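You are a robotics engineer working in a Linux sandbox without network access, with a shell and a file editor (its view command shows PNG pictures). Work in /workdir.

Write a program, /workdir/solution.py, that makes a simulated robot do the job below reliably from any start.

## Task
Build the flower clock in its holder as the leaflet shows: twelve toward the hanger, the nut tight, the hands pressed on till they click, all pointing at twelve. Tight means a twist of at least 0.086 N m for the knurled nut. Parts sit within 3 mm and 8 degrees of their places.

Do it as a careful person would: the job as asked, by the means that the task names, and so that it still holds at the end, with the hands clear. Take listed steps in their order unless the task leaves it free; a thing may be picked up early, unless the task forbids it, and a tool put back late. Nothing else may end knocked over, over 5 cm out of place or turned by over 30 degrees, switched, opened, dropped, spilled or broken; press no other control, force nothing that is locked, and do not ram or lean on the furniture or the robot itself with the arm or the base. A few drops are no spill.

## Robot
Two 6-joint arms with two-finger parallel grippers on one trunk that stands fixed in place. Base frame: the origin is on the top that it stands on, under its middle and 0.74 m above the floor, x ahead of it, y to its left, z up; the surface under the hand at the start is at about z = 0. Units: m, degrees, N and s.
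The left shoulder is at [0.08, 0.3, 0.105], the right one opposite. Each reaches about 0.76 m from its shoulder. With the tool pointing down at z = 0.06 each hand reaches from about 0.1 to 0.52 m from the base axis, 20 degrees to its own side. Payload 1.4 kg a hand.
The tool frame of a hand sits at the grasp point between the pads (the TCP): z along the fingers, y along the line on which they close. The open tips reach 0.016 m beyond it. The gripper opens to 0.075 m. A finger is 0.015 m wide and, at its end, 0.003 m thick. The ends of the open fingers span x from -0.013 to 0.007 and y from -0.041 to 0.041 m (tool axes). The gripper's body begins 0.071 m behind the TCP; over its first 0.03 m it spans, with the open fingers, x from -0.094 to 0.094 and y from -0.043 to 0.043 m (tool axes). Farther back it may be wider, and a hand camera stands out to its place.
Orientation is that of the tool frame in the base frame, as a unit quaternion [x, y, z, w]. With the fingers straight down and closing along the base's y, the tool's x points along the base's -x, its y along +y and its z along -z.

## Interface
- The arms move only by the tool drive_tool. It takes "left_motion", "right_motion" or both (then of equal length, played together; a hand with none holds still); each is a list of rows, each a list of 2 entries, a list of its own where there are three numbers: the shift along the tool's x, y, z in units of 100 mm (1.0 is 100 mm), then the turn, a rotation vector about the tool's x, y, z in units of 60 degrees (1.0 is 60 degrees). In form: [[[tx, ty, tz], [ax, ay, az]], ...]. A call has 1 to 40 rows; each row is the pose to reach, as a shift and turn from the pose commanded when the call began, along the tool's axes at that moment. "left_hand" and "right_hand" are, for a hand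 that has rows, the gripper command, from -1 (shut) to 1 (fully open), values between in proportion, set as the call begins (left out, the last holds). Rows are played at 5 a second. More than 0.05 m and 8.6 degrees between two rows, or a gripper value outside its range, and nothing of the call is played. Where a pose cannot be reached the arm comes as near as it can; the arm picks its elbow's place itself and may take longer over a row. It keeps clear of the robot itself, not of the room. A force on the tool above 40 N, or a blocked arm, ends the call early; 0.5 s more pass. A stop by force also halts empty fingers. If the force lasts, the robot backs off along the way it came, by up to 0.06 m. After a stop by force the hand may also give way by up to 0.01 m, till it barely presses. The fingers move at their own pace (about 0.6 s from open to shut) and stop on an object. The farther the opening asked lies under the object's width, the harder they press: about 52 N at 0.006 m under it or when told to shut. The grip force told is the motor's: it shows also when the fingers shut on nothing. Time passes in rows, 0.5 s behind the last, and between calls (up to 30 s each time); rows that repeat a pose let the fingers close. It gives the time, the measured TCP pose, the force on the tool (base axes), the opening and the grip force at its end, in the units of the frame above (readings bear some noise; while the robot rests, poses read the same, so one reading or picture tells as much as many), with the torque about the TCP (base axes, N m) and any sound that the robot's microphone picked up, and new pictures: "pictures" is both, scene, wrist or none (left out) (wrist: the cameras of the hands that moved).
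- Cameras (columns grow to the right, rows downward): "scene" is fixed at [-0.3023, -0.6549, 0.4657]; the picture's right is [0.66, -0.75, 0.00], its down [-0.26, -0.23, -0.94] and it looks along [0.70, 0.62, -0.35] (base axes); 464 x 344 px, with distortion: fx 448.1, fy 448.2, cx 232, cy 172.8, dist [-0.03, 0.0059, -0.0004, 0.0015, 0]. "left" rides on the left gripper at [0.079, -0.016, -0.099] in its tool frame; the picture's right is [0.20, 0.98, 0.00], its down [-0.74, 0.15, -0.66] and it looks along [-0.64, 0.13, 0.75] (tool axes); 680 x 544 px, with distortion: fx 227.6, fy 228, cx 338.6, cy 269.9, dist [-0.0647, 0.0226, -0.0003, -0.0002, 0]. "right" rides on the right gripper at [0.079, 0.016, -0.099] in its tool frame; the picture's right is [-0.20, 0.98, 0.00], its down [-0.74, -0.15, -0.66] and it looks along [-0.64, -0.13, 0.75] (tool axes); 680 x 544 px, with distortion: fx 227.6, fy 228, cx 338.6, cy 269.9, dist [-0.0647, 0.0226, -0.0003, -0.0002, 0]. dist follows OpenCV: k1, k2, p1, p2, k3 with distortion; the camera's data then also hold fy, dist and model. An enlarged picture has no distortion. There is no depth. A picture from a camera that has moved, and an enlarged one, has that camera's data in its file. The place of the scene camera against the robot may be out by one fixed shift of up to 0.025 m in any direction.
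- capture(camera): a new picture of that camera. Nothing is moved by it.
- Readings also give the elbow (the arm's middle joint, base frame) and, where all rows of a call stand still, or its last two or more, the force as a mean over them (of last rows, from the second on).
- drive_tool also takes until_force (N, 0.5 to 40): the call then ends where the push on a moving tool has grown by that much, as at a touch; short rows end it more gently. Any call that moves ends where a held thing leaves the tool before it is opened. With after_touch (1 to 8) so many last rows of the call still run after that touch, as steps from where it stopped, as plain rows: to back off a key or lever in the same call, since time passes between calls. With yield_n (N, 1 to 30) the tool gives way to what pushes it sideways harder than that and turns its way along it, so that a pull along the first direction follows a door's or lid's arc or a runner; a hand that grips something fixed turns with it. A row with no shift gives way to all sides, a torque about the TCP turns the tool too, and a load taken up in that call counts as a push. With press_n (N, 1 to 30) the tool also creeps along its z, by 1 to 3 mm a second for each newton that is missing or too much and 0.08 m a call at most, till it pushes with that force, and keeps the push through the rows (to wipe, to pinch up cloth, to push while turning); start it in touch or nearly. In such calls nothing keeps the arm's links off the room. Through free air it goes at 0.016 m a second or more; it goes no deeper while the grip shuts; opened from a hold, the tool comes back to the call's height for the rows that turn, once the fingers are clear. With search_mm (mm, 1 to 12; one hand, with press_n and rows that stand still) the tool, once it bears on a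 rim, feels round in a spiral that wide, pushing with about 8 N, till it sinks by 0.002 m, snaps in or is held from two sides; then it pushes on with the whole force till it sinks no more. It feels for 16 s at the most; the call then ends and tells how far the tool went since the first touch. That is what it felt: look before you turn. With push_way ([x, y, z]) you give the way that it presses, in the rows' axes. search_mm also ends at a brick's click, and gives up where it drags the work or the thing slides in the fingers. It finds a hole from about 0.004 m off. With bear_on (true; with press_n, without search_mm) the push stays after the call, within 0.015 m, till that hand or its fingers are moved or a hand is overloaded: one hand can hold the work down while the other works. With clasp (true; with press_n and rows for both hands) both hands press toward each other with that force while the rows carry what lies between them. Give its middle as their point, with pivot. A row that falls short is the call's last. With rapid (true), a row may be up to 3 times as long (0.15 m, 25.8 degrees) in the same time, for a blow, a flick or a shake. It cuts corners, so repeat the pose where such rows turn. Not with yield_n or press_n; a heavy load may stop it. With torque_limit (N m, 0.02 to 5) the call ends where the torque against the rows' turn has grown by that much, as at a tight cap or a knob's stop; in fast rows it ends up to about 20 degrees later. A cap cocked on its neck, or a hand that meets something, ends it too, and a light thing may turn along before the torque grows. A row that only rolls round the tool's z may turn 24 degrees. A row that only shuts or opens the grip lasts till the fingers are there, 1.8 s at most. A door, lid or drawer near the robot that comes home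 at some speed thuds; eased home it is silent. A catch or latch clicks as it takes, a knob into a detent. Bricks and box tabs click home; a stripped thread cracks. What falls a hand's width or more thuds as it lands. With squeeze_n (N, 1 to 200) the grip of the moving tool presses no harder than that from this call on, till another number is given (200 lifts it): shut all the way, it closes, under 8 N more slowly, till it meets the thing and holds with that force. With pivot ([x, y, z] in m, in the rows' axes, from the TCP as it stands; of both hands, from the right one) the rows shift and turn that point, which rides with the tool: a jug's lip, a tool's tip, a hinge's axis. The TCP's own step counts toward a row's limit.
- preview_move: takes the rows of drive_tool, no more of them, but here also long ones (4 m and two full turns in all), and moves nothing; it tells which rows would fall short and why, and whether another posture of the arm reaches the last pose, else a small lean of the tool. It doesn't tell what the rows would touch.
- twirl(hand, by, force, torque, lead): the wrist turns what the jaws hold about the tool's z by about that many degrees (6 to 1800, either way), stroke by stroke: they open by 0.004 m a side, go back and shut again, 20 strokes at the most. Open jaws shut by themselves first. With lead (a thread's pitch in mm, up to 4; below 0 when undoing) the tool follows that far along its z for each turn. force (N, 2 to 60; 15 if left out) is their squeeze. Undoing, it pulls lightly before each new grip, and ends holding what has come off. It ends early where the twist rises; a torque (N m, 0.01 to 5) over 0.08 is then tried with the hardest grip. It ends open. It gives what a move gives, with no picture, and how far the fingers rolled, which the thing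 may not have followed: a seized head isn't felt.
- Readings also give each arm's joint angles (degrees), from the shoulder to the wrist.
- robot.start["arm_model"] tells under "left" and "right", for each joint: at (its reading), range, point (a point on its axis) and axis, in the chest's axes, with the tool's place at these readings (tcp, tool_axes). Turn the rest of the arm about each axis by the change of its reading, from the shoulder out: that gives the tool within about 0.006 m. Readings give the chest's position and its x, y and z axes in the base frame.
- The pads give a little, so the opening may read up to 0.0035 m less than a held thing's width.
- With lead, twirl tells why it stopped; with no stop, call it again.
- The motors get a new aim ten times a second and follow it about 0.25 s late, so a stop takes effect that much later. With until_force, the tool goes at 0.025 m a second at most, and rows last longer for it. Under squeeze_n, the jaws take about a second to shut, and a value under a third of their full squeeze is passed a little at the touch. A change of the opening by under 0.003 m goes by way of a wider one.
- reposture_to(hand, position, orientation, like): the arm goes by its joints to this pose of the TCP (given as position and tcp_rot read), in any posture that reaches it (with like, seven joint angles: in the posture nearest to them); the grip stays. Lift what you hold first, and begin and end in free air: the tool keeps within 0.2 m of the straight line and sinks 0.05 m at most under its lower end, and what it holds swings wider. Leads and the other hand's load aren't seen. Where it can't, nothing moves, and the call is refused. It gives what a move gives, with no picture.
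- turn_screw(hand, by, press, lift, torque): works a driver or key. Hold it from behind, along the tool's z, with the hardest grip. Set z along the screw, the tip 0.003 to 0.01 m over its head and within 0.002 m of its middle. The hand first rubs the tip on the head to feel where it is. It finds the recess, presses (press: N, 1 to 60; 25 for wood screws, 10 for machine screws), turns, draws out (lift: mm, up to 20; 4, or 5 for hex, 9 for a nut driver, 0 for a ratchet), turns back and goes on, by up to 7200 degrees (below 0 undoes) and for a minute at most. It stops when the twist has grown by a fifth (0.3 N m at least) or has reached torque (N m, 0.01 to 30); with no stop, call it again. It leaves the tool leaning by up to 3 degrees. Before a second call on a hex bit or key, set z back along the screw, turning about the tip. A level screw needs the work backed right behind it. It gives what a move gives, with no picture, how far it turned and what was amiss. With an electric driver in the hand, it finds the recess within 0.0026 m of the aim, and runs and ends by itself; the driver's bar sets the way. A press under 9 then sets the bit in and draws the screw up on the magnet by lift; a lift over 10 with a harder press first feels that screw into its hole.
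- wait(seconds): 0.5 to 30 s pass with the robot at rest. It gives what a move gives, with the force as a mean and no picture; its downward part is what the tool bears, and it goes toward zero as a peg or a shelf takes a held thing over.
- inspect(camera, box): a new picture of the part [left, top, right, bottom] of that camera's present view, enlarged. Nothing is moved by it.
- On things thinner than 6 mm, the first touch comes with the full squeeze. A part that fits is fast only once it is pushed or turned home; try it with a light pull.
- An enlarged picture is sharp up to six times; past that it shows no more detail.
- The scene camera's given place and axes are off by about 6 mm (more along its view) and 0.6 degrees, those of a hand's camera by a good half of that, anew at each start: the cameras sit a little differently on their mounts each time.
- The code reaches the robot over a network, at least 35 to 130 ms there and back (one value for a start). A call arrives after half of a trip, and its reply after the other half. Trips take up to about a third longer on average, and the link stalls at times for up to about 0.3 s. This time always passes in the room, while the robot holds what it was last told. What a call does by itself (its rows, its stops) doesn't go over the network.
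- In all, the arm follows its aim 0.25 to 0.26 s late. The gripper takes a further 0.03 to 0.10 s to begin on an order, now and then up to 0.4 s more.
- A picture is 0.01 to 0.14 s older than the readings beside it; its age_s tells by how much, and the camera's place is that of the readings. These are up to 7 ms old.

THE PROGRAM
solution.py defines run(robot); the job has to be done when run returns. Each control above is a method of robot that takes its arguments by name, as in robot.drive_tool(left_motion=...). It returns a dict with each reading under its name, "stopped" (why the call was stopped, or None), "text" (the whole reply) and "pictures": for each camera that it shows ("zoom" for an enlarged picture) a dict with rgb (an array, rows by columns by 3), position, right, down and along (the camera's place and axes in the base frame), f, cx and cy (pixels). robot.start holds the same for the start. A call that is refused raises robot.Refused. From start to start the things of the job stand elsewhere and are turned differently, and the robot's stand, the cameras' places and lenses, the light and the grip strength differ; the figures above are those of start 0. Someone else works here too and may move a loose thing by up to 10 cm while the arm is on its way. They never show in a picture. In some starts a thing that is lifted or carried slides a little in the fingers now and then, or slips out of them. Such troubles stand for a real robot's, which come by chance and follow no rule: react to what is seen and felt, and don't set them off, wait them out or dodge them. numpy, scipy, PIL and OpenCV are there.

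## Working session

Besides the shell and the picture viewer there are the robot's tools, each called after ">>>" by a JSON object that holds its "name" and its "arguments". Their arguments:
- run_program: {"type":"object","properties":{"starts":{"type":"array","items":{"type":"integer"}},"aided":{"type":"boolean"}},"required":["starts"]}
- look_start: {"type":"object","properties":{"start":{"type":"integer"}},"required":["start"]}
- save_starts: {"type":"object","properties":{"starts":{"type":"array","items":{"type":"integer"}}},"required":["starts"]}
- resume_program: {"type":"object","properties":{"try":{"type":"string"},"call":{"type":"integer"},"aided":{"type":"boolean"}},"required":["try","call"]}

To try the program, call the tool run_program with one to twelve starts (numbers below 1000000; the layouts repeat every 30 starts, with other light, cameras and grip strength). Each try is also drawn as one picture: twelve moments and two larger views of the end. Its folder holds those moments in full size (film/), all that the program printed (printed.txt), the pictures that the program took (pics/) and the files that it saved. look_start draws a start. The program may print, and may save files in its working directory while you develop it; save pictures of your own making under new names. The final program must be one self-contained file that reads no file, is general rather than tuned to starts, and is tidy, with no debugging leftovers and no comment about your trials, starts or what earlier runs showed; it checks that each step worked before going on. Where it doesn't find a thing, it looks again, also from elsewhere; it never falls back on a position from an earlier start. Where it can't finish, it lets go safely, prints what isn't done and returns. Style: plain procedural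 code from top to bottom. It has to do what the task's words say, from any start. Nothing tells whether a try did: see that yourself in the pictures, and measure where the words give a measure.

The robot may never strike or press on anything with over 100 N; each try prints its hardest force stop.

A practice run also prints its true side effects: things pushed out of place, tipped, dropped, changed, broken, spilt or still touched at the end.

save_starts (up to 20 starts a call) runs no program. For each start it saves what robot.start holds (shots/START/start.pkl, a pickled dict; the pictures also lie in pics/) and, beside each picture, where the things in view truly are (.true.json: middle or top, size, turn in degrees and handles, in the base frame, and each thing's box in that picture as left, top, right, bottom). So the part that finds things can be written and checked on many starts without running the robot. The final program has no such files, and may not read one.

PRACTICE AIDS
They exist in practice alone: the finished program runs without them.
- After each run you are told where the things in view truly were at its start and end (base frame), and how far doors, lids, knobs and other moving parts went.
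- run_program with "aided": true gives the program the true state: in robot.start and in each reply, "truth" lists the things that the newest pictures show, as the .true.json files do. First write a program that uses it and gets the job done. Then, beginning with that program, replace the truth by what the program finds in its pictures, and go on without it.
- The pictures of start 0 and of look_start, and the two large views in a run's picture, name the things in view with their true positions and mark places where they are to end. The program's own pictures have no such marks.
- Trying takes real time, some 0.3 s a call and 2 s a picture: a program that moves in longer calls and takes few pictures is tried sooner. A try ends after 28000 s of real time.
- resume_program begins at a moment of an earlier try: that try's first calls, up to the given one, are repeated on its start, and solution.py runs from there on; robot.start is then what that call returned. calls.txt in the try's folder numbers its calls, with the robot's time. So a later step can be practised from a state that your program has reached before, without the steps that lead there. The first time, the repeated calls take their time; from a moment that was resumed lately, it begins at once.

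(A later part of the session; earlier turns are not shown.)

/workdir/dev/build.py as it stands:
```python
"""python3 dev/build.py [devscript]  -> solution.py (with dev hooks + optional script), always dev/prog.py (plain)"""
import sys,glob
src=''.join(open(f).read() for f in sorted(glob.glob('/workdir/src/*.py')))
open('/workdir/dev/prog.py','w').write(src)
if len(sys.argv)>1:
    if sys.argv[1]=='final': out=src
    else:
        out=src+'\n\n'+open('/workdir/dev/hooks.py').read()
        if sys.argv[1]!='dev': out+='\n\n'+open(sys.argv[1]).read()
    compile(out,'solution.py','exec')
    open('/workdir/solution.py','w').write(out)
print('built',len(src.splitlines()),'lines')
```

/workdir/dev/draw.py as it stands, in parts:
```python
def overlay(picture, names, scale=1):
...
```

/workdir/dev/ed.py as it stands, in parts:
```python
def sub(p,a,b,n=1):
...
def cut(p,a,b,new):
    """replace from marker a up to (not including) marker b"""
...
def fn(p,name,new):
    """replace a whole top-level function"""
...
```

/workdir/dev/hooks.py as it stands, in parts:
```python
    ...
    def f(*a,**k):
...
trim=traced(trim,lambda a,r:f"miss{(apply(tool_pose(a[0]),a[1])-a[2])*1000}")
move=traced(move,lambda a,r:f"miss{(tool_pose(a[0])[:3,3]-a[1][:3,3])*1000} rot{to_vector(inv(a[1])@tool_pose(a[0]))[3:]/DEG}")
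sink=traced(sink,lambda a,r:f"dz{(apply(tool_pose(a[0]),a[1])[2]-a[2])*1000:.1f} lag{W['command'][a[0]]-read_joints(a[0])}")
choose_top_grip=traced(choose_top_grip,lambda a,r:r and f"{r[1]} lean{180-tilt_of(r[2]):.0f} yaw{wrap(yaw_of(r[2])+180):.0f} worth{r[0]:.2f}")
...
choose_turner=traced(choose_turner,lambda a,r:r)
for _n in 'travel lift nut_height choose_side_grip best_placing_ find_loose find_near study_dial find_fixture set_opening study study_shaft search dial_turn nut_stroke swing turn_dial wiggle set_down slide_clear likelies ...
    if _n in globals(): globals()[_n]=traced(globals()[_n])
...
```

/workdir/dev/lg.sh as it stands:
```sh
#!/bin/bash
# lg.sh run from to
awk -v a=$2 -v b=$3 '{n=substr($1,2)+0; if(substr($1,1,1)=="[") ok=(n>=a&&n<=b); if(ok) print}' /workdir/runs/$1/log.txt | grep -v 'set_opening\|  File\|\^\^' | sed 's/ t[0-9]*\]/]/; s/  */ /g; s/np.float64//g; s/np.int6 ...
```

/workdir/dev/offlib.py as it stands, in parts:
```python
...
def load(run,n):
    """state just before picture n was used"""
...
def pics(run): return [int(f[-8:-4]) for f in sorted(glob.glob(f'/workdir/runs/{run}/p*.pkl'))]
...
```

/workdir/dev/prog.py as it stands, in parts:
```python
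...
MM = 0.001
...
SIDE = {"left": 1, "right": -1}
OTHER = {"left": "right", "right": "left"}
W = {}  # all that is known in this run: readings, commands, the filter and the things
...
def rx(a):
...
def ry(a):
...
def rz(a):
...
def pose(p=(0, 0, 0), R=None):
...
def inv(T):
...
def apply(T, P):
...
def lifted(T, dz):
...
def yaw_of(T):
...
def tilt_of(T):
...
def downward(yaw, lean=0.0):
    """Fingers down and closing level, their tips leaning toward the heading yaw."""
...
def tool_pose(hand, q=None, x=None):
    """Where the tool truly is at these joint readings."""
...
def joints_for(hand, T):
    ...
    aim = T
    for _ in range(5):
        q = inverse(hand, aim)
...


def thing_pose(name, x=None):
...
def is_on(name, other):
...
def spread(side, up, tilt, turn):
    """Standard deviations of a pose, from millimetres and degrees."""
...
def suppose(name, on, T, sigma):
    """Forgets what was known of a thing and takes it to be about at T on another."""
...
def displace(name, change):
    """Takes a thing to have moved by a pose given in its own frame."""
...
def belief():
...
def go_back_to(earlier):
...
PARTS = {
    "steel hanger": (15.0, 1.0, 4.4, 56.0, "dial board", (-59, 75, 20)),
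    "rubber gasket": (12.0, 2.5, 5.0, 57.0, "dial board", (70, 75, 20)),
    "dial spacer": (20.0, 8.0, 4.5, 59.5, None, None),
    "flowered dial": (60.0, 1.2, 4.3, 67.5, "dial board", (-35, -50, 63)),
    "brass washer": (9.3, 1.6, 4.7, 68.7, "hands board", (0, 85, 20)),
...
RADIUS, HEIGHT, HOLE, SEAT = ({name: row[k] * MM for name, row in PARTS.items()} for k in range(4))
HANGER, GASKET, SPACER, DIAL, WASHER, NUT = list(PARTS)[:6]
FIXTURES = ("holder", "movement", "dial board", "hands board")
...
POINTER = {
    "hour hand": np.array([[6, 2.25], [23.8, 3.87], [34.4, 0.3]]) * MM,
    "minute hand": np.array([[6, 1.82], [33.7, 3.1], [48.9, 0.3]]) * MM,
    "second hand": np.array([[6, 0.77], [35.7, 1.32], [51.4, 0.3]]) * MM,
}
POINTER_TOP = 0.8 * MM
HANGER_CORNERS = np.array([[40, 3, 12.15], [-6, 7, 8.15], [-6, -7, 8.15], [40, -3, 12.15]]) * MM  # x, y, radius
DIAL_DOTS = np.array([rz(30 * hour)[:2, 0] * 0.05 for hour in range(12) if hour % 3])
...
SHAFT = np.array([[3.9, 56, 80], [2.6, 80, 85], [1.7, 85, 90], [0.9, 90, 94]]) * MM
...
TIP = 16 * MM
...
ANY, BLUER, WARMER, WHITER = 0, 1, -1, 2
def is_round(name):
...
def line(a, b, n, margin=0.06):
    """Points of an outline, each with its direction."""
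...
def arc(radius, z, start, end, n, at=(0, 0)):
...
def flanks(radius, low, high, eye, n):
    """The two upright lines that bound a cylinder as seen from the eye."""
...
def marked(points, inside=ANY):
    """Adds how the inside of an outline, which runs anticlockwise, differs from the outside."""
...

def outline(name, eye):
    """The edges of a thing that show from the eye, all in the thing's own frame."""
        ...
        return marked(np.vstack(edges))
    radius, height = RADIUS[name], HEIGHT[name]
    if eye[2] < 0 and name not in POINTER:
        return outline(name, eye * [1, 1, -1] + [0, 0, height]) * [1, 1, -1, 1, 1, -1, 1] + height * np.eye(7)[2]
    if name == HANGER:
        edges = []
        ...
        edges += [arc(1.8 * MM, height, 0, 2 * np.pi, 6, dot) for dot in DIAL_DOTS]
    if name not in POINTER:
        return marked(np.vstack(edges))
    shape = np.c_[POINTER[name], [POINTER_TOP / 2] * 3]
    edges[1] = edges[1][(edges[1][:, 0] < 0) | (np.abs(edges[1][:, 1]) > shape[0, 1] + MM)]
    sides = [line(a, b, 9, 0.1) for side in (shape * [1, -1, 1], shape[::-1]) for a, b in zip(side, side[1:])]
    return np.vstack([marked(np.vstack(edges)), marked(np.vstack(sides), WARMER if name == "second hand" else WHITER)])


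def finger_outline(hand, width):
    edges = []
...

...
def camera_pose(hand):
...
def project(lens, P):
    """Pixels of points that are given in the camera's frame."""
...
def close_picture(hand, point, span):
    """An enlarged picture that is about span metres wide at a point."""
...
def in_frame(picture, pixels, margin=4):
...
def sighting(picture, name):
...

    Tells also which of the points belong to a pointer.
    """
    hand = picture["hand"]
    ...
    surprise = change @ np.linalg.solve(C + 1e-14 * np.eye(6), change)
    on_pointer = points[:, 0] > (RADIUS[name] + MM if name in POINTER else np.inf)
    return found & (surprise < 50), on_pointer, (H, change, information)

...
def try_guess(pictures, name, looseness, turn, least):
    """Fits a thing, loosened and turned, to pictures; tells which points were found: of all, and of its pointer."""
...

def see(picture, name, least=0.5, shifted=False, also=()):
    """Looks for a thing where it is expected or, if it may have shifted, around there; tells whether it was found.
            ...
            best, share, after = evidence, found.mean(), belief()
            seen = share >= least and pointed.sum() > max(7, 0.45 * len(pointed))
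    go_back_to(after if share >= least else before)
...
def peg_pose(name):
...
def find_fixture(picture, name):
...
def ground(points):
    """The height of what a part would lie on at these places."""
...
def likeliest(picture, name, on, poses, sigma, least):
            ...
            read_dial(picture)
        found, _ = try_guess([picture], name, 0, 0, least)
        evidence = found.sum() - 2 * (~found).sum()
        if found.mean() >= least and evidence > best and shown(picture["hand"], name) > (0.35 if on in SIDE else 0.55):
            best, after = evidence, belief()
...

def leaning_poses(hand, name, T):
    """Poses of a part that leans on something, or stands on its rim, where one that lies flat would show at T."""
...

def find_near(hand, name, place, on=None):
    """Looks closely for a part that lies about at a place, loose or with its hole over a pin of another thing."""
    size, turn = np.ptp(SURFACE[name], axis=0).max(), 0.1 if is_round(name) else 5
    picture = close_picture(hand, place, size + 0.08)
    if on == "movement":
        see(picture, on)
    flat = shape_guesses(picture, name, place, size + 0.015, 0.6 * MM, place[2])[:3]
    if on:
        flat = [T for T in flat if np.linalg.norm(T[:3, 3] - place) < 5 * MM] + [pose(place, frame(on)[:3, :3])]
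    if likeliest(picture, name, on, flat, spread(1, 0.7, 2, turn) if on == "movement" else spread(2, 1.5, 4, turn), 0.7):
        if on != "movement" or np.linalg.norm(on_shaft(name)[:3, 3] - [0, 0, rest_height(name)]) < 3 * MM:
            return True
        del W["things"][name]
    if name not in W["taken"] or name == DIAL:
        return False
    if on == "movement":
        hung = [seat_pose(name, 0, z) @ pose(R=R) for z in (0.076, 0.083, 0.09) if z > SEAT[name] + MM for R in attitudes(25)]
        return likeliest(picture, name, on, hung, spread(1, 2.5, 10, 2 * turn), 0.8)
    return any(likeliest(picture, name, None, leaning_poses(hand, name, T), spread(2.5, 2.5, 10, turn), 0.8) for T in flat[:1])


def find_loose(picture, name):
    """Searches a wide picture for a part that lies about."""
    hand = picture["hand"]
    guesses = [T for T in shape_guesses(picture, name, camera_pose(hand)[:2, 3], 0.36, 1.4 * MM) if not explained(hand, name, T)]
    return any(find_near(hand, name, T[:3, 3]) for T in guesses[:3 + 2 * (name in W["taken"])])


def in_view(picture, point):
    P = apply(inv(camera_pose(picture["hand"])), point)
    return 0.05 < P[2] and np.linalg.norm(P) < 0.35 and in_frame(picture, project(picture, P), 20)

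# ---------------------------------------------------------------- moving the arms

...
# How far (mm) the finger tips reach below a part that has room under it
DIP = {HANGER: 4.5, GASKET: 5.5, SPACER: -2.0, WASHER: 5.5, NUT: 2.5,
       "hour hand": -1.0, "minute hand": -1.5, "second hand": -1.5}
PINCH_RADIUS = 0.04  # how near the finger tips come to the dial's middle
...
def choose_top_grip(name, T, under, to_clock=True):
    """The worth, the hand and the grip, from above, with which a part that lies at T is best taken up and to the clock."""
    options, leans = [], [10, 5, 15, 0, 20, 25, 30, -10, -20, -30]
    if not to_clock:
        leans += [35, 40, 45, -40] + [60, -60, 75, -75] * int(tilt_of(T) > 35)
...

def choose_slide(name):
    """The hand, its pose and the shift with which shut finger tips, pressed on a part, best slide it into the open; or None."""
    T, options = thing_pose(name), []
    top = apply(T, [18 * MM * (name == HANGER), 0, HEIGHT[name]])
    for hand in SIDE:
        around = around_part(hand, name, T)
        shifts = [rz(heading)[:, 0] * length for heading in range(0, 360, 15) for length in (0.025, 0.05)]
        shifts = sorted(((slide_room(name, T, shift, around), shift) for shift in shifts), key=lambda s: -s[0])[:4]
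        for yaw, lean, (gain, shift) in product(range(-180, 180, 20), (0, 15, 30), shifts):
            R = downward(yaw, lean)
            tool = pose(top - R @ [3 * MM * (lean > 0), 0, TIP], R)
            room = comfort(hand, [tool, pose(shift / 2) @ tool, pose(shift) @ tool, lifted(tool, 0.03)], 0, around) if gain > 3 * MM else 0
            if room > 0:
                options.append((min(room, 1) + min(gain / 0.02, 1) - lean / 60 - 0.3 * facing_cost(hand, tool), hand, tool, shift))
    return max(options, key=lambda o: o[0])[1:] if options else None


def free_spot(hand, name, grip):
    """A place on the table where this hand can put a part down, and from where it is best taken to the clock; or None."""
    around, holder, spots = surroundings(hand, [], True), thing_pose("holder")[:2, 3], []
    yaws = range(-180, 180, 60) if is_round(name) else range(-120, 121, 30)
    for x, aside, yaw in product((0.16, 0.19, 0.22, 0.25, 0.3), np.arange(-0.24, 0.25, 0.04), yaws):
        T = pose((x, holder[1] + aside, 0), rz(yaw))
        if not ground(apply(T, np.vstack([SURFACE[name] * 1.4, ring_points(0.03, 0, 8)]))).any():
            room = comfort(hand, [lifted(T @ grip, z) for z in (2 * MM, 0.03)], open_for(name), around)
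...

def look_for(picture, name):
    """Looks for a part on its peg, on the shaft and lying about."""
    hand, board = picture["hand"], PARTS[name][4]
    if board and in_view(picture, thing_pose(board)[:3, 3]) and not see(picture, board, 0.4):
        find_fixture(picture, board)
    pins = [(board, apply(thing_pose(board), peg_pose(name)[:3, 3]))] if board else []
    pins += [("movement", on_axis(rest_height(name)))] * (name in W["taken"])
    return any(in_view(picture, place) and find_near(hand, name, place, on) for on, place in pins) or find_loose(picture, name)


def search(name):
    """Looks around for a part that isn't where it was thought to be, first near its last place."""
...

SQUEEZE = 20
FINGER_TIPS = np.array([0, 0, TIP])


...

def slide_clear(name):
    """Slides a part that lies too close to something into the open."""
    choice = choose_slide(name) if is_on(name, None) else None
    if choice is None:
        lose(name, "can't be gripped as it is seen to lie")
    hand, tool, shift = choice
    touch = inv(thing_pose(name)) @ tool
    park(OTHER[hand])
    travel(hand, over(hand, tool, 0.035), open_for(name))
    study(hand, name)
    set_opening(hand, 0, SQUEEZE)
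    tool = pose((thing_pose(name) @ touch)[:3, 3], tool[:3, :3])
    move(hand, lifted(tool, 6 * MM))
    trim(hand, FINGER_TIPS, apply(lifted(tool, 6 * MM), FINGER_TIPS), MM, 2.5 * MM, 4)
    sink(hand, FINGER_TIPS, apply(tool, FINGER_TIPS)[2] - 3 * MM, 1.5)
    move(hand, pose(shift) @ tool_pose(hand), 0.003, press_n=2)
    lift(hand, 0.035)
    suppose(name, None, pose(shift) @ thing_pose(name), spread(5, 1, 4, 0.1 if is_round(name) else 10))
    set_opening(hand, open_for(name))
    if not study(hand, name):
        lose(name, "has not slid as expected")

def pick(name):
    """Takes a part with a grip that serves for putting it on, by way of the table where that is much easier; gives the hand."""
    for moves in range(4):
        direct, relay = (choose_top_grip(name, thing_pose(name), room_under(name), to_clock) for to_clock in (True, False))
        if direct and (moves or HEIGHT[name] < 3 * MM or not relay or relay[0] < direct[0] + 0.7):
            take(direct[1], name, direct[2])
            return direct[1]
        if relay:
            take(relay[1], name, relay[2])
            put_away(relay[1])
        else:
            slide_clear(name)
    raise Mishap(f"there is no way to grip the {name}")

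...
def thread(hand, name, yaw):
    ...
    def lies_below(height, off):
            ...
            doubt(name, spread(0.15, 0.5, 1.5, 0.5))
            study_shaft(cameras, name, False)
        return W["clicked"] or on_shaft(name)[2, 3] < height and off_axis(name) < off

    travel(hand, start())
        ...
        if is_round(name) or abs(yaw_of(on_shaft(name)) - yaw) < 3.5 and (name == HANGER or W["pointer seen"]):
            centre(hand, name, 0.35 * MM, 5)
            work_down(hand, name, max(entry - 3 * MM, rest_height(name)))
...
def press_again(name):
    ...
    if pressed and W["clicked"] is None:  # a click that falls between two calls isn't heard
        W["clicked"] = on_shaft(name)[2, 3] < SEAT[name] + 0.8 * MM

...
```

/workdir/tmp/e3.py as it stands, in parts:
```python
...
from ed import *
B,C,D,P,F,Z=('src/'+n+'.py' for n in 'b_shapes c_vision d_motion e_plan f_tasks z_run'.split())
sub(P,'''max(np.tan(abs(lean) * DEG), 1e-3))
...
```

```bash
cd /workdir; python3 - <<'E'
import numpy as np
np.set_printoptions(precision=2,suppress=True,linewidth=200)
for l in open('runs/028_start301/plays.txt'):
    a=l.split()
    if 88<=int(a[0])<=105:
        v=np.array(a[3:],float); print(a[0],'moved',v[6:12]-v[:6],'lead',v[12:18]-v[:6])
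E
bash dev/lg.sh 028_start300 425 480 190 | grep -v "TRUTH\|travel\|x1.0\|lift"
```

```text
88 moved [ 0.12 -0.03  0.17  0.2   0.49 -0.04] lead [0.   0.   0.   0.74 1.35 0.  ]
89 moved [ 0.06 -0.04  0.08 -0.04  0.5   0.  ] lead [ 0.    0.    0.   -0.56  1.27  0.  ]
90 moved [ 0.05  0.01  0.06 -0.49  0.26 -0.  ] lead [ 0.    0.    0.   -0.61  0.97  0.  ]
91 moved [ 0.02  0.07 -0.07  0.01  0.18  0.12] lead [0.   0.   0.   0.77 0.82 0.  ]
92 moved [-0.05  0.06 -0.08  0.49 -0.18 -0.12] lead [0. 0. 0. 1. 0. 0.]
93 moved [ 0.    1.    0.21 -0.06 -0.02 -0.05] lead [0.   2.37 0.   0.   0.   0.  ]
94 moved [0.06 1.27 0.04 0.   0.01 0.12] lead [-0.    2.34 -0.21  0.06  0.02  0.05]
95 moved [ 0.02  0.04  0.15 -0.11  0.08  0.02] lead [-0.06  1.23 -0.25  0.05  0.01 -0.07]
98 moved [-0.04 -0.16  0.18 -0.19 -0.17 -0.04] lead [ 0.    0.    0.   -0.8  -0.66  0.  ]
99 moved [ 0.01  0.19 -0.15 -0.45  0.09 -0.01] lead [ 0.    0.    0.   -0.81  0.    0.  ]
100 moved [-0.01 -0.03  0.07 -0.04 -0.   -0.01] lead [ 0.    0.    0.    0.72 -0.67  0.  ]
101 moved [-0.06 -0.01  0.1   0.56 -0.18 -0.02] lead [ 0.    0.    0.    0.92 -0.77  0.  ]
102 moved [ 0.03 -0.02  0.03 -0.09  0.09  0.02] lead [ 0.    0.    0.   -0.85 -0.68  0.  ]
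103 moved [ 0.01  0.12  0.63 -0.51  0.08  0.02] lead [0.   1.67 0.   0.   0.   0.  ]
104 moved [-0.06  0.59  0.01 -0.04 -0.09 -0.02] lead [-0.01  1.92 -0.63  0.51 -0.08 -0.02]
105 moved [ 0.02  0.42 -0.37  0.28 -0.    0.03] lead [0. 0. 0. 0. 0. 0.]
[427] trim R -> True miss[ 0.1 0.22 -0.49] 
[427] close_in R washer -> True miss[ 0.1 0.22 -0.49] 
[430] sink R -> True dz-0.1 lag[ 0. 1.07 -0.01 -0.1 0.14 0.15] 
[433] pic 433 r x5.2 wash+78/84/80
[433] study R washer -> True 
[434] move R -> miss[-0.68 -1.88 -1.83] rot[-0.39 0.2 0.27] wash xyz[ 5.1 -31.48 87.08] yaw0.3 tilt1.3 inhand[ 4.25 0.26 16.58] spin-75 w17.3
[442] pic 442 r x4.2 M+77 wash+74/74/74
[442] study_shaft washer -> True wash xyz[ -0.69 -0.88 103.67] yaw-59.4 tilt3.2 inhand[ 4.23 0.26 16.72] spin-75 w17.3
[444] trim R -> True miss[-0.33 -0.34 0.48] wash xyz[ -0.61 -0.63 104.16] yaw-59.4 tilt3.3 inhand[ 4.23 0.26 16.72] spin-75 w17.3
[447] sink R -> True dz0.2 lag[-0.03 0.92 -0.25 0.22 0.16 0.01] wash xyz[-1.4 -0.55 84.72] yaw-59.3 tilt0.8 inhand[ 4.23 0.26 16.72] spin-75 w17.3
[449] pic 449 r x4.1 M+91 wash+83/83/88
[449] study_shaft washer -> True wash xyz[-0.97 -0.77 85.13] yaw-59.4 tilt1.0 inhand[ 4.18 0.29 16.8 ] spin-75 w17.3
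[452] trim R -> True miss[ 0.3 -0.04 0.33] wash xyz[ 0.42 0.08 85.46] yaw-59.4 tilt1.1 inhand[ 4.18 0.29 16.8 ] spin-75 w17.3
[457] sink R -> False dz2.4 lag[ 0.03 2.26 -0.18 0.12 0.14 0.06] wash xyz[-0.06 -0.2 79.39] yaw-59.3 tilt0.6 inhand[ 4.18 0.29 16.8 ] spin-75 w17.3
[458] wiggle R -> wash xyz[ 0.65 -0.97 79.52] yaw-59.5 tilt0.7 inhand[ 4.18 0.29 16.8 ] spin-75 w17.3
[459] sink R -> False dz2.5 lag[0. 2.25 0. 0. 0. 0. ] wash xyz[ 0.65 -0.97 79.52] yaw-59.5 tilt0.7 inhand[ 4.18 0.29 16.8 ] spin-75 w17.3
[460] wiggle R -> wash xyz[ 0.83 -1.12 79.27] yaw-59.6 tilt0.7 inhand[ 4.18 0.29 16.8 ] spin-75 w17.3
[461] sink R -> False dz2.3 lag[0. 2.25 0. 0. 0. 0. ] wash xyz[ 0.83 -1.12 79.27] yaw-59.6 tilt0.7 inhand[ 4.18 0.29 16.8 ] spin-75 w17.3
[463] pic 463 r x4.1 M-18 wash-31/36/36
[463] likeliest washer R -> True wash xyz[-1.75 -3.08 80.6 ] yaw-57.7 tilt28.7 inhand[ 7.31 0.97 15.2 ] spin-75 w17.3
[463] study_shaft washer -> True wash xyz[-1.75 -3.08 80.6 ] yaw-57.7 tilt28.7 inhand[ 7.31 0.97 15.2 ] spin-75 w17.3
[464] move R -> miss[-0.27 0.29 -1.2 ] rot[0.14 0.31 0.01] wash xyz[ -2.06 -2.88 104.8 ] yaw-57.7 tilt29.0 inhand[ 7.31 0.97 15.2 ] spin-75 w17.3
[466] pic 466 r x4.2 M+85 wash+16/59/59
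[466] study_shaft washer -> True wash xyz[ -2.74 -1.72 105.08] yaw-57.6 tilt27.9 inhand[ 5.94 1. 14.06] spin-75 w17.3
[469] pic 469 r x4.0 M+60 wash+57/64/70
[469] study_shaft washer -> True wash xyz[ -1.57 -1. 103.07] yaw-60.5 tilt1.0 inhand[ 6.05 1.02 14.59] spin-75 w17.3
[472] pic 472 r x4.0 M+58 wash+70/70/68
[472] study_shaft washer -> True wash xyz[ -0.61 -0.05 104.05] yaw-59.9 tilt3.4 inhand[ 6.09 1.06 14.53] spin-75 w17.3
[477] trim R -> True miss[-0.46 -0.41 -1.75] wash xyz[ -1.23 -1.2 102.31] yaw-60.2 tilt3.0 inhand[ 6.09 1.06 14.53] spin-75 w17.3
```

```bash
cd /workdir; rm -f tmp/m.png; R=runs/028_start300; python3 dev/mont.py 3:560 $R/v0433.jpg $R/v0449.jpg $R/v0463.jpg $R/v0472.jpg runs/028_start301/v0097.jpg runs/028_start301/v0106.jpg
```

```text
(no output)
```

View /workdir/tmp/m.png

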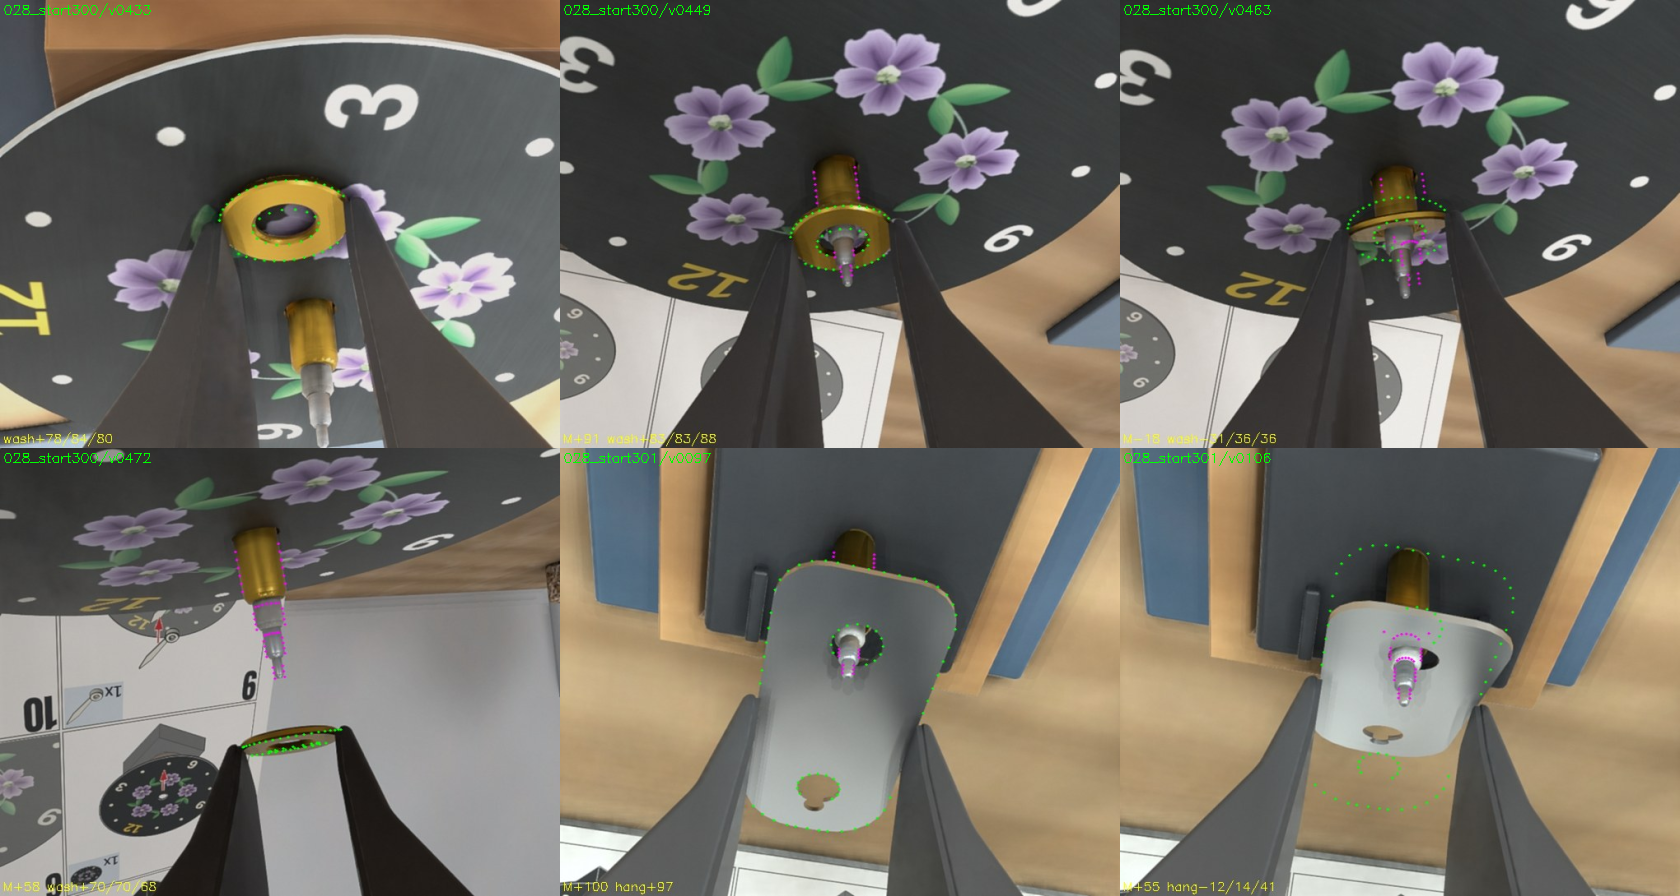

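```bash
cd /workdir; bash dev/lg.sh 028_start300 909 1051 150 | grep -v "TRUTH\|travel\|lift\|likeliest.*False\|move \|find_near.*False" | tail -32; bash dev/lg.sh 028_start301 827 843 150| grep -v "pic\|travel"
```

```text
[1020] find_loose minute hand -> False 
[1025] pic 1024 l x1.0 H+83 dB+72 hB+75 dial+75
[1025] pic 1025 l x5.8 M-17
[1025] likeliest minute hand movement -> True 
[1025] find_near L minute hand movement -> True 
[1025] search minute hand (113 calls) -> 
[1025] PRESS_AGAIN minute hand xyz[-0.27 2.16 83.13] yaw1.3 tilt0.8
[1025] choose_top_grip minute hand -> R lean10 yaw0 worth0.88 
[1033] pic 1032 r x1.0 H+89 dB-48 hB+73 dial+74 minu-36
[1033] pic 1033 r x4.4 minu+13/55/61/72
[1033] study R minute hand -> True 
[1036] pic 1035 r x1.0 H+77 M-8 dB-38 hB+70 dial+71 minu+55
[1036] pic 1036 r x3.9 M+75 minu+20/62/62/85
[1036] study R minute hand -> True 
[1038] pic 1038 r x3.8 M+50 minu+61/59/55/84
[1038] study R minute hand -> True 
[1043] trim R -> True miss[-0.08 0.06 -0.34] 
[1043] close_in R minute hand -> True miss[-0.08 0.06 -0.34] 
[1046] pic 1046 r x3.8 M+67 minu+68/68/64/93
[1046] study R minute hand -> True 
[1046] sink R -> True dz-0.2 lag[-0.06 0.04 -0.08 0.04 -0.01 -0.06] minu xyz[-0.72 0.13 79.84] yaw-3.4 tilt0.2 inhand[ 1.16 -0.04 19.34] spin0 w11.0
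[1046] sink R -> True dz-0.2 lag[-0.06 0.04 -0.08 0.04 -0.01 -0.06] minu xyz[-0.72 0.13 79.84] yaw-3.4 tilt0.2 inhand[ 1.16 -0.04 19.34] spin0 w11.0
[1046] sink R -> True dz-0.2 lag[-0.06 0.04 -0.08 0.04 -0.01 -0.06] minu xyz[-0.72 0.13 79.84] yaw-3.4 tilt0.2 inhand[ 1.16 -0.04 19.34] spin0 w11.0
[1046] sink R -> True dz-0.2 lag[-0.06 0.04 -0.08 0.04 -0.01 -0.06] minu xyz[-0.72 0.13 79.84] yaw-3.4 tilt0.2 inhand[ 1.16 -0.04 19.34] spin0 w11.0
[1051] pic 1050 r x1.0 H+80 dB-50 hB+69 dial+72 minu-42
[1051] pic 1051 r x4.1 minu+39/62/62/78
[1051] study R minute hand -> True 
[1051] let_go R minute hand -> xyz[-0.16 0.43 81.22] yaw-3.8 tilt0.4 
[1051] PUSHED thud True xyz[-0.16 0.43 81.22] yaw-3.8 tilt0.4
[1051] STEP minute hand xyz[-0.16 0.43 81.22] yaw-3.8 tilt0.4 ' thud'
[1051] choose_top_grip second hand -> R lean10 yaw0 worth1.15 
[1051] choose_top_grip second hand -> R lean10 yaw0 worth1.17 
[827] likeliest hour hand -> True 
[827] find_near R hour hand -> True 
[827] find_loose hour hand -> True 
[827] search hour hand -> 
[827] SLIDE hour hand
[827] TRUTH hour hand: c[ 386. -151. 11.] z[0.008, 0.013] yaw-92.0 tilt0 
[832] study R hour hand -> True 
[834] move R -> miss[ 0.26 0.19 -0.17] rot[-0.05 -0.04 0.06] 
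[834] trim R -> True miss[ 0.25 0.2 -0.17] 
[837] sink R -> False dz5.6 lag[ 0.07 1.73 -0.07 0.03 -0.01 0.07] 
[839] move R -> miss[-12.64 -0.79 -3.49] rot[-1.92 1.45 -0.16] 
[840] move R -> miss[-1.71 -0.76 -5.23] rot[-0.42 0.55 0. ] 
[840] lift R -> 
[843] study R hour hand -> False 
[843] MISHAP hour hand has not slid as expected
[843] TRUTH hour hand: c[ 391. -151. 11.] z[0.008, 0.013] yaw-92.0 tilt0 
[843] RETRY the hour hand has not slid as expected
[843] TRUTH hour hand: c[ 391. -151. 11.] z[0.008, 0.013] yaw-92.0 tilt0 
```

```bash
cd /workdir/dev; cat > t_sl.py <<'E'
from offlib import *
run='028_start303'; n=pics(run)[-1]; c=load(run,n); import offlib; offlib.close_picture=lambda *a:c
print(find_near(c['hand'],HANGER,np.array([0.35,0.39,0.008]))); T=thing_pose(HANGER); print(T[:3,3],yaw_of(T),thing_pose(DIAL)[:3,3], (inv(thing_pose('dial board'))@T)[:3,3]*1000, yaw_of(inv(thing_pose('dial board'))@T))
around=around_part('left',HANGER,T)
print([(h,[round(slide_room(HANGER,T,rz(h)[:,0]*l,around)*1000) for l in (.025,.05)]) for h in range(0,360,15)])
cv2.imwrite('/workdir/tmp/m.png',overlay(c,[HANGER,DIAL]))
for x in (0,18,36):
  top=apply(T,[x*MM,0,MM]); print(x,[(yaw,lean,round(r,1)) for yaw in range(-180,180,20) for lean in (0,15,30,40) for R in [downward(yaw,lean)] for r in [float(comfort('left',[pose(top-R@[3*MM,0,TIP],R)],0,around))] if r>0])
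E
python3 t_sl.py
```

```text
True
[0.31 0.39 0.01] 14.019989901050117 [0.29 0.35 0.06] [-37.14  -4.61   6.96] 51.23315801982783
[(0, [0, 10]), (15, [0, 12]), (30, [0, 0]), (45, [0, 0]), (60, [0, 0]), (75, [0, 0]), (90, [0, 0]), (105, [0, 0]), (120, [0, 6]), (135, [0, 0]), (150, [0, 0]), (165, [0, 0]), (180, [0, 0]), (195, [0, 0]), (210, [0, 0]), (225, [0, 0]), (240, [0, 0]), (255, [0, 0]), (270, [0, 0]), (285, [0, 0]), (300, [0, 0]), (315, [0, 0]), (330, [0, 0]), (345, [0, 4])]
0 []
18 []
36 [(-80, 30, 1.2), (-80, 40, 0.2), (-60, 30, 0.8), (-60, 40, 1.0), (0, 0, 0.6), (20, 0, 1.9), (40, 0, 2.0), (60, 0, 1.3), (80, 0, 0.1)]
```

View /workdir/tmp/m.png

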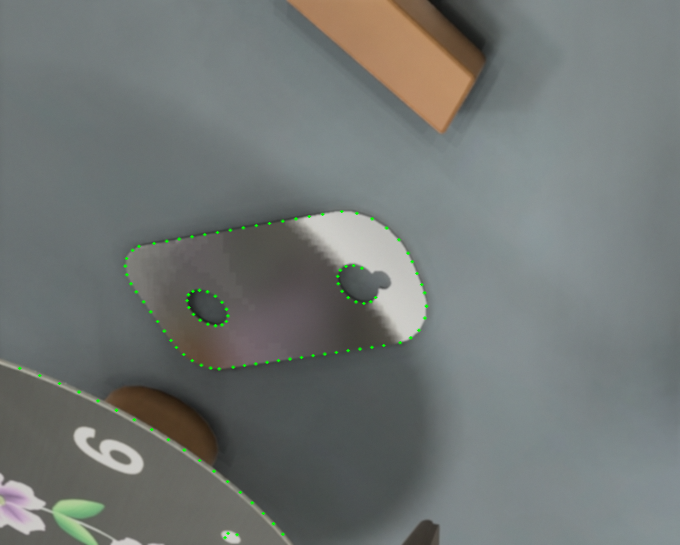

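```bash
cd /workdir; cat > tmp/e4.py <<'E'
import sys; sys.path.insert(0,'/workdir/dev')
from ed import *
B,C,D,P,F,Z=('src/'+n+'.py' for n in 'b_shapes c_vision d_motion e_plan f_tasks z_run'.split())
sub(B,'HANGER, GASKET, SPACER, DIAL, WASHER, NUT = list(PARTS)[:6]','HANGER, GASKET, SPACER, DIAL, WASHER, NUT, HOUR, MINUTE, SECOND = PARTS')
sub(B,'''    "hour hand": np.array([[6, 2.25]''','''    HOUR: np.array([[6, 2.25]''')
sub(B,'''    "minute hand": np.array([[6, 1.82]''','''    MINUTE: np.array([[6, 1.82]''')
sub(B,'''    "second hand": np.array([[6, 0.77]''','''    SECOND: np.array([[6, 0.77]''')
sub(P,'''NUT: 2.5,
       "hour hand": -1.0, "minute hand": -1.5, "second hand": -1.5}''','''NUT: 2.5, HOUR: -1.0, MINUTE: -1.5, SECOND: -1.5}''')
sub(B,'''    if eye[2] < 0 and name not in POINTER:
        return outline(name, eye * [1, 1, -1] + [0, 0, height]) * [1, 1, -1, 1, 1, -1, 1] + height * np.eye(7)[2]
''','')
cut(B,'    radius, height = RADIUS[name], HEIGHT[name]\n    if name == HANGER:','def finger_outline','''    if name not in POINTER:
        return marked(body_outline(name, eye))
    hub = body_outline(name, eye)
    joined = (np.abs(hub[:, 1]) < POINTER[name][0, 1] + MM) & (hub[:, 0] > 0) & (hub[:, :2] @ eye[:2] < 0)
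    return np.vstack([marked(hub[~joined]), marked(pointer_outline(name, eye), WARMER if name == SECOND else WHITER)])


''')
sub(B,'def outline(name, eye):','''def hanger_outline(eye):
    edges, height = [], HEIGHT[HANGER]
    for k, (x, y, r) in enumerate(HANGER_CORNERS):
        out, (u, v, s) = rz(90 * k + 90)[:, 0], HANGER_CORNERS[(k + 1) % 4]
        edges += [arc(r, 0, k * np.pi / 2, (k + 1) * np.pi / 2, 6, (x, y)),
                  line([x, y, 0] + r * out, [u, v, 0] + s * out, (14, 6, 14, 3)[k])]
    edges = np.vstack(edges)
    edges[:, 2] = height * (np.cross(edges[:, 3:], eye - edges[:, :3])[:, 2] > 0)
    keyhole = arc(HOLE[HANGER], height, 0.7, 2 * np.pi - 0.7, 12, (0.038, 0))
    return np.vstack([edges, arc(HOLE[HANGER], height, 0, 2 * np.pi, 16), keyhole])


def body_outline(name, eye):
    """The edges of a part, or of a clock hand's hub."""
    radius, height, near = RADIUS[name], HEIGHT[name], np.arctan2(eye[1], eye[0])
    if eye[2] < 0:
        return body_outline(name, eye * [1, 1, -1] + [0, 0, height]) * [1, 1, -1, 1, 1, -1] + [0, 0, height, 0, 0, 0]
    if name == HANGER:
        return hanger_outline(eye)
    n, bevel = 60 if name == DIAL else 20, 0.35 * MM * (name in POINTER)
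    edges = [arc(radius, bevel, near - 1.5, near + 1.5, n), arc(radius, height - bevel, near + 1.5, near + 2 * np.pi - 1.5, n)]
    if height > 4 * MM:
        edges.append(flanks(radius, 0.5 * MM, height - 0.5 * MM, eye, 4))
    if HOLE[name]:
        edges.append(arc(HOLE[name], height, 0, 2 * np.pi, 16))
    if name == DIAL:
        edges += [arc(1.8 * MM, height, 0, 2 * np.pi, 6, dot) for dot in DIAL_DOTS]
    return np.vstack(edges)


def pointer_outline(name, eye):
    """The sides of a pointer; its thickness counts only where it is seen nearly edge on."""
    shape = np.c_[POINTER[name], [POINTER_TOP / 2] * 3]
    edges = np.vstack([line(a, b, 9, 0.1) for side in (shape * [1, -1, 1], shape[::-1]) for a, b in zip(side, side[1:])])
    edges[:, 3:] *= np.sign(eye[2])
    edge_on = max(1 - 2 * abs(eye[2]) / np.hypot(eye[1], eye[2]), 0)
    edges[:, 2] += edge_on * POINTER_TOP / 2 * np.sign(np.cross(edges[:, 3:], eye - edges[:, :3])[:, 2])
    return edges


def outline(name, eye):''')
sub(C,'''    Tells also which of the points belong to a pointer.
''','''    Tells also which of the points belong to a pointer; on the clock, the minute hand's counts only beyond the hour hand's.
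''')
sub(C,'''    on_pointer = points[:, 0] > (RADIUS[name] + MM if name in POINTER else np.inf)
''','''    root = POINTER[HOUR][-1, 0] if name == MINUTE and is_on(name, "movement") else RADIUS[HOUR] + MM
    on_pointer = (points[:, 0] > root) & (name in POINTER)
''')
sub(C,'''def see(picture, name,''','''def pointer_shows(pointed):
    return pointed.sum() > max(7, 0.45 * len(pointed))


def see(picture, name,''')
sub(C,'seen = share >= least and pointed.sum() > max(7, 0.45 * len(pointed))','seen = share >= least and pointer_shows(pointed)')
sub(C,'''        found, _ = try_guess([picture], name, 0, 0, least)
        evidence = found.sum() - 2 * (~found).sum()
''','''        found, pointed = try_guess([picture], name, 0, 0, least)
        evidence = (found.sum() - 2 * (~found).sum()) * (name not in POINTER or pointer_shows(pointed))
''')
fn(C,'leaning_poses','''
def propped(hand, T, R, point, height):
    """The pose with the attitude R in which a point of a part lies at a height over its ground, and shows as it would at T."""
    ray = camera_pose(hand)[:3, 3] - apply(T, point)
    return pose(apply(T, point) + ray * (height - point[2]) / ray[2] - R @ point, R)


def leaning_poses(hand, name, T):
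    """Poses of a part that leans on something, or stands on its rim, where one that lies flat would show at T."""
    middle = SURFACE[name].mean(0) * [name == HANGER, 0, 0] + [0, 0, HEIGHT[name] / 2]
    tipped = [T[:3, :3] @ rz(a) @ ry(20) @ rz(-a) for a in range(0, 360, 45)]
    for R in attitudes(25, 55, 85) if is_round(name) else tipped:
        yield propped(hand, T, R, middle, np.abs((SURFACE[name] - middle) @ R[2]).max())
    if name in POINTER:
        for end, roll in product((T, T @ pose((POINTER[name][-1, 0] - RADIUS[name], 0, 0), rz(180))), (90, -90)):
            yield propped(hand, end, end[:3, :3] @ ry(5) @ rx(roll), middle, RADIUS[name])
''')
fn(C,'find_near','''
def find_near(hand, name, place, on=None):
    """Looks closely for a part that lies about at a place, loose or on its peg on a board."""
    size, turn = np.ptp(SURFACE[name], axis=0).max(), 0.1 if is_round(name) else 5
    picture = close_picture(hand, place, size + 0.08)
    flat = shape_guesses(picture, name, place, size + 0.015, 0.6 * MM, place[2])[:3]
    if on:
        flat = [T for T in flat if np.linalg.norm(T[:3, 3] - place) < 5 * MM]
    if likeliest(picture, name, on, flat, spread(2, 1.5, 4, turn), 0.7):
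        return True
    may_lean = name in W["taken"] and name != DIAL and not on
    leaning = [P for T in flat[:1 if is_round(name) else 2] for P in leaning_poses(hand, name, T)] * may_lean
    return likeliest(picture, name, None, leaning, spread(3, 2.5, 9, turn), 0.8)


def find_on_shaft(hand, name):
    """Looks closely for a part on its seat, or caught on a step of the shaft."""
    size, turn = np.ptp(SURFACE[name], axis=0).max(), 0.1 if is_round(name) else 8
    picture = close_picture(hand, on_axis(0.075), 2 * size + 0.04)
    for other in (NUT, *POINTER, "movement"):
        if other == "movement" or is_on(other, "movement"):
            see(picture, other)
    lowest = rest_height(name)
    steps = [z for z in SHAFT[:3, 2] if z > lowest + 2 * MM]
    level = [seat_pose(name, yaw, z) for z in [lowest, *steps[:1]] for yaw in range(0, 1 if is_round(name) else 360, 15)]
    tilted = [seat_pose(name, 0, z - 3 * MM) @ pose(R=R) for z in steps for R in attitudes(28) if name not in (DIAL, *POINTER)]
    for poses, sigma, least in ((level, spread(0.7, 1, 3, turn), 0.68), (tilted, spread(1, 2.5, 10, turn), 0.8)):
        if likeliest(picture, name, "movement", poses, sigma, least):
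            if off_axis(name) < 3.5 * MM and on_shaft(name)[2, 3] > lowest - 2.5 * MM:
                return True
            del W["things"][name]
    return False
''')
fn(F,'look_for','''
def look_for(picture, name):
    """Looks for a part on its peg, on the shaft and lying about."""
    hand, board = picture["hand"], PARTS[name][4]
    if board and in_view(picture, thing_pose(board)[:3, 3]) and not see(picture, board, 0.4):
        find_fixture(picture, board)
    peg = board and apply(thing_pose(board), peg_pose(name)[:3, 3])
    return (board and in_view(picture, peg) and find_near(hand, name, peg, board)
            or name in W["taken"] and in_view(picture, on_axis(0.075)) and find_on_shaft(hand, name)
            or find_loose(picture, name))
''')
fn(P,'slide_room','''
def slide_gain(name, shift, around):
    """How much more room a part has after it is slid; below 0 where it meets something or leaves its ground."""
    T = thing_pose(name)
    points = apply(T, SURFACE[name])
    rise = around[:, 2] - around[:, 3] - ground(T[None, :3, 3])[0]

    def gap(places, things):
        return (np.linalg.norm(places[:, None, :2] - things[:, :2], axis=2) - things[:, 3]).min(initial=0.06)

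    gaps = [gap(points + share * shift, around[(rise > MM) & (rise < 0.025)]) for share in np.linspace(0, 1, 13)]
    middles = points.mean(0) + np.outer([0, 0.5, 1, 1.2], shift)
    if min(gaps) < min(gaps[0] - MM, 3 * MM) or np.ptp(ground(middles)) > 2 * MM:
        return -1.0
    return gap(middles[2:3], around[rise > MM]) - gap(middles[:1], around[rise > MM])


def on_its_side(name):
    return name in POINTER and tilt_of(thing_pose(name)) > 60
''')
fn(P,'choose_slide','''
def choose_slide(name):
    """The hand, its pose and the shift with which shut finger tips, pressed on a part, best slide it into the open; or None.

    A clock hand that lies on its side is drawn over onto its lower face, if there is room for that.
    """
    T, options = thing_pose(name), []
    spots = [apply(T, [x * MM, 0, HEIGHT[name]]) for x in ((18, -4, 40) if name == HANGER else (0,))]
    for hand in SIDE:
        around = around_part(hand, name, T)
        shifts = [rz(heading)[:, 0] * length for heading in range(0, 360, 15) for length in (0.025, 0.05)]
        shifts = sorted(((slide_gain(name, shift, around), shift) for shift in shifts), key=lambda s: -s[0])[:4]
        if on_its_side(name):
            spots, over_side = [apply(T, [0, 0, HEIGHT[name] / 2]) + [0, 0, RADIUS[name]]], T[:3, 2] * [-0.012, -0.012, 0]
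            shifts = [(1, over_side)] if slide_gain(name, over_side, around) > -1 else shifts
        for spot, yaw, lean, (gain, shift) in product(spots, range(-180, 180, 20), (0, 15, 30), shifts):
            R = downward(yaw, lean)
            tool = pose(spot - R @ [3 * MM * (lean > 0), 0, TIP], R)
            poses = [tool, pose(shift / 2) @ tool, pose(shift) @ tool, lifted(tool, 0.03)]
            room = comfort(hand, poses, 0, around) if gain > 3 * MM and (spot - spots[0]) @ shift >= 0 else 0
            if room > 0:
                options.append((min(room, 1) + min(gain / 0.02, 1) - lean / 60 - 0.3 * facing_cost(hand, tool), hand, tool, shift))
    return max(options, key=lambda o: o[0])[1:] if options else None
''')
sub(P,'''    options, leans = [], [10, 5, 15, 0, 20, 25, 30, -10, -20, -30]
''','''    options, leans = [], [10, 5, 15, 0, 20, 25, 30, -10, -20, -30]
''')
fn(F,'slide_clear','''
def slide_clear(name):
    """Slides a part that can't be gripped as it lies, and looks where it has got to."""
    choice = choose_slide(name) if is_on(name, None) else None
    if choice is None:
        lose(name, "can't be gripped as it is seen to lie")
    hand, tool, shift = choice
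    offset = pose(-thing_pose(name)[:3, 3]) @ tool
    park(OTHER[hand])
    travel(hand, over(hand, tool, 0.035), 0.02)
    study(hand, name)
    set_opening(hand, 0, SQUEEZE)
    tool = pose(thing_pose(name)[:3, 3]) @ offset
    move(hand, lifted(tool, 7 * MM))
    trim(hand, FINGER_TIPS, apply(lifted(tool, 7 * MM), FINGER_TIPS), MM, 2.5 * MM, 4)
    sink(hand, FINGER_TIPS, apply(tool, FINGER_TIPS)[2] - 3 * MM, 1)
    move(hand, pose(shift + SLIDE_LAG * shift / np.linalg.norm(shift)) @ tool_pose(hand), 0.003, press_n=1.5)
    lift(hand, 0.035)
    displace(name, pose(shift @ thing_pose(name)[:3, :3]))
    lose(name, "had to be slid clear")
''')
sub(F,'''SQUEEZE = 20
''','''SQUEEZE = 20
SLIDE_LAG = 8 * MM  # how far pressing finger tips trail their command
''')
sub(F,'''    for moves in range(4):
        direct, relay = (choose_top_grip(name, thing_pose(name), room_under(name), to_clock) for to_clock in (True, False))
''','''    for moves in range(4):
        direct, relay = (choose_top_grip(name, thing_pose(name), room_under(name), to_clock) for to_clock in (True, False))
        if on_its_side(name) or not (direct or relay):
            slide_clear(name)
''')
sub(F,'''        if relay:
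            take(relay[1], name, relay[2])
            put_away(relay[1])
        else:
            slide_clear(name)
''','''        take(relay[1], name, relay[2])
        put_away(relay[1])
''')
sub(F,'''            study_shaft(cameras, name, False)
        return W["clicked"] or on_shaft(name)[2, 3] < height and off_axis(name) < off
''','''            if not study_shaft(cameras, name, False) and name not in POINTER:
                return False
        return W["clicked"] or on_shaft(name)[2, 3] < height and off_axis(name) < off
''')
sub(F,'centre(hand, name, 0.35 * MM, 5)','centre(hand, name, 0.35 * MM, 9)')
sub(F,'''        W["clicked"] = on_shaft(name)[2, 3] < SEAT[name] + 0.8 * MM''','''        W["clicked"] = W["pointer seen"] and on_shaft(name)[2, 3] < SEAT[name] + 0.8 * MM''')
sub(Z,'for _ in range(5):','for _ in range(8):')
sub('dev/hooks.py',"slide_clear likeliest'","slide_clear find_on_shaft'")
E
python3 tmp/e4.py; python3 dev/build.py; cd dev; python3 t_drops2.py v 3 15 | sed 's/  */ /g'; for r in 300 301; do grep -B2 "find_near.*movement" ../runs/028_start$r/log.txt | grep "find_near.*movement" | sed 's/ t[0-9]*\]//; s/find_near//; s/movement (1 calls)//' | tr -s ' \n' ' '; echo; done
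```

```text
built 2558 lines
3 minute tilt90 yaw71 rank[3]/12 near0 7s
15 hour h tilt92 yaw-102 rank[1]/10 near0 7s
[55 right steel hanger -> True [412 right brass washer -> False [660 right knurled nut -> True [821 right hour hand -> True [952 right minute hand -> False [972 right minute hand -> False [983 right minute hand -> False [993 right minute hand -> False [1025 left minute hand -> True [1082 right second hand -> False [1114 left second hand -> False [1128 right second hand -> True 
[123 right steel hanger -> True [249 left rubber gasket -> False [340 right dial spacer -> False [554 right brass washer -> True [939 right minute hand -> False 
```

```bash
cd /workdir/dev; grep "pic 9[1-6].* x[2-9]" ../runs/028_start300/log.txt | head -5; cat > t_side.py <<'E'
from offlib import *
import offlib
from t_drops import drops
D=list(drops()); ims=[]
cases=[(D[k]['run'],D[k]['name'],n,np.array(D[k]['truth']['centre'])) for k in (3,15) for n in D[k]['pics'][1::2]]
r='028_start300'
for n in pics(r):
    if 909<n<1020:
        c=load(r,n); P=np.array([0.413,-0.18,0.004]); u=project(c,apply(inv(camera_pose(c['hand'])),P))
        if c['zoom']>1.5 and in_frame(c,u,150): cases.append((r,MINUTE,n,P))
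for run,name,n,P in cases[:8]:
    c=load(run,n); hand=c['hand']; W['taken']={name}; P=np.r_[P[:2],ground(P[None])[0]]
    flat=shape_guesses(c,name,P,0.07,0.6*MM,P[2])[:3]; res=[]; b=belief()
    for i,T in enumerate(flat):
        for j,Q in enumerate(list(leaning_poses(hand,name,T))[8:]):
            go_back_to(b); suppose(name,None,Q,spread(3,2.5,9,5)); f,p=try_guess([c],name,0,0,0.1); res.append((round(f.mean(),2),round(p.mean(),2) if len(p) else 0,i,j,belief()))
    res.sort(key=lambda r:-r[0]); print(run,n,[tuple(map(float,r[:4])) for r in res[:4]]); go_back_to(res[0][4]); u=project(c,apply(inv(camera_pose(hand)),P)).astype(int)
    im=overlay(c,[name]); im=cv2.copyMakeBorder(im,200,200,200,200,0); ims.append(cv2.resize(im[u[1]:u[1]+400,u[0]:u[0]+400],(480,480)))
ims+=[ims[0]*0]*(-len(ims)%4); cv2.imwrite('/workdir/tmp/m.png',np.vstack([np.hstack(ims[i:i+4]) for i in range(0,len(ims),4)]))
E
python3 t_side.py
```

```text
[92 t108]   pic 92 r x3.3 hang+62/98
[94 t110]   pic 94 r x3.3 hang+100
027_start201 362 [(0.71, 0.75, 0.0, 1.0), (0.64, 0.56, 0.0, 2.0), (0.62, 0.36, 0.0, 3.0), (0.58, 0.25, 0.0, 0.0)]
027_start201 367 [(0.6, 0.64, 0.0, 1.0), (0.53, 0.5, 0.0, 2.0), (0.44, 0.39, 0.0, 0.0), (0.44, 0.33, 1.0, 3.0)]
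027_start207 366 [(0.8, 0.78, 0.0, 0.0), (0.56, 0.53, 0.0, 1.0), (0.56, 0.45, 1.0, 1.0), (0.5, 0.0, 1.0, 2.0)]
027_start207 371 [(0.72, 0.67, 0.0, 0.0), (0.49, 0.47, 0.0, 1.0), (0.49, 0.18, 1.0, 1.0), (0.46, 0.33, 2.0, 3.0)]
028_start300 918 [(0.87, 0.81, 0.0, 1.0), (0.58, 0.57, 2.0, 1.0), (0.49, 0.25, 0.0, 0.0), (0.42, 0.41, 2.0, 0.0)]
028_start300 933 [(0.91, 0.83, 0.0, 1.0), (0.56, 0.47, 0.0, 0.0), (0.52, 0.86, 1.0, 3.0), (0.5, 0.5, 1.0, 1.0)]
028_start300 963 [(0.78, 0.67, 0.0, 1.0), (0.67, 0.28, 1.0, 2.0), (0.63, 0.31, 0.0, 0.0), (0.56, 0.06, 2.0, 3.0)]
```

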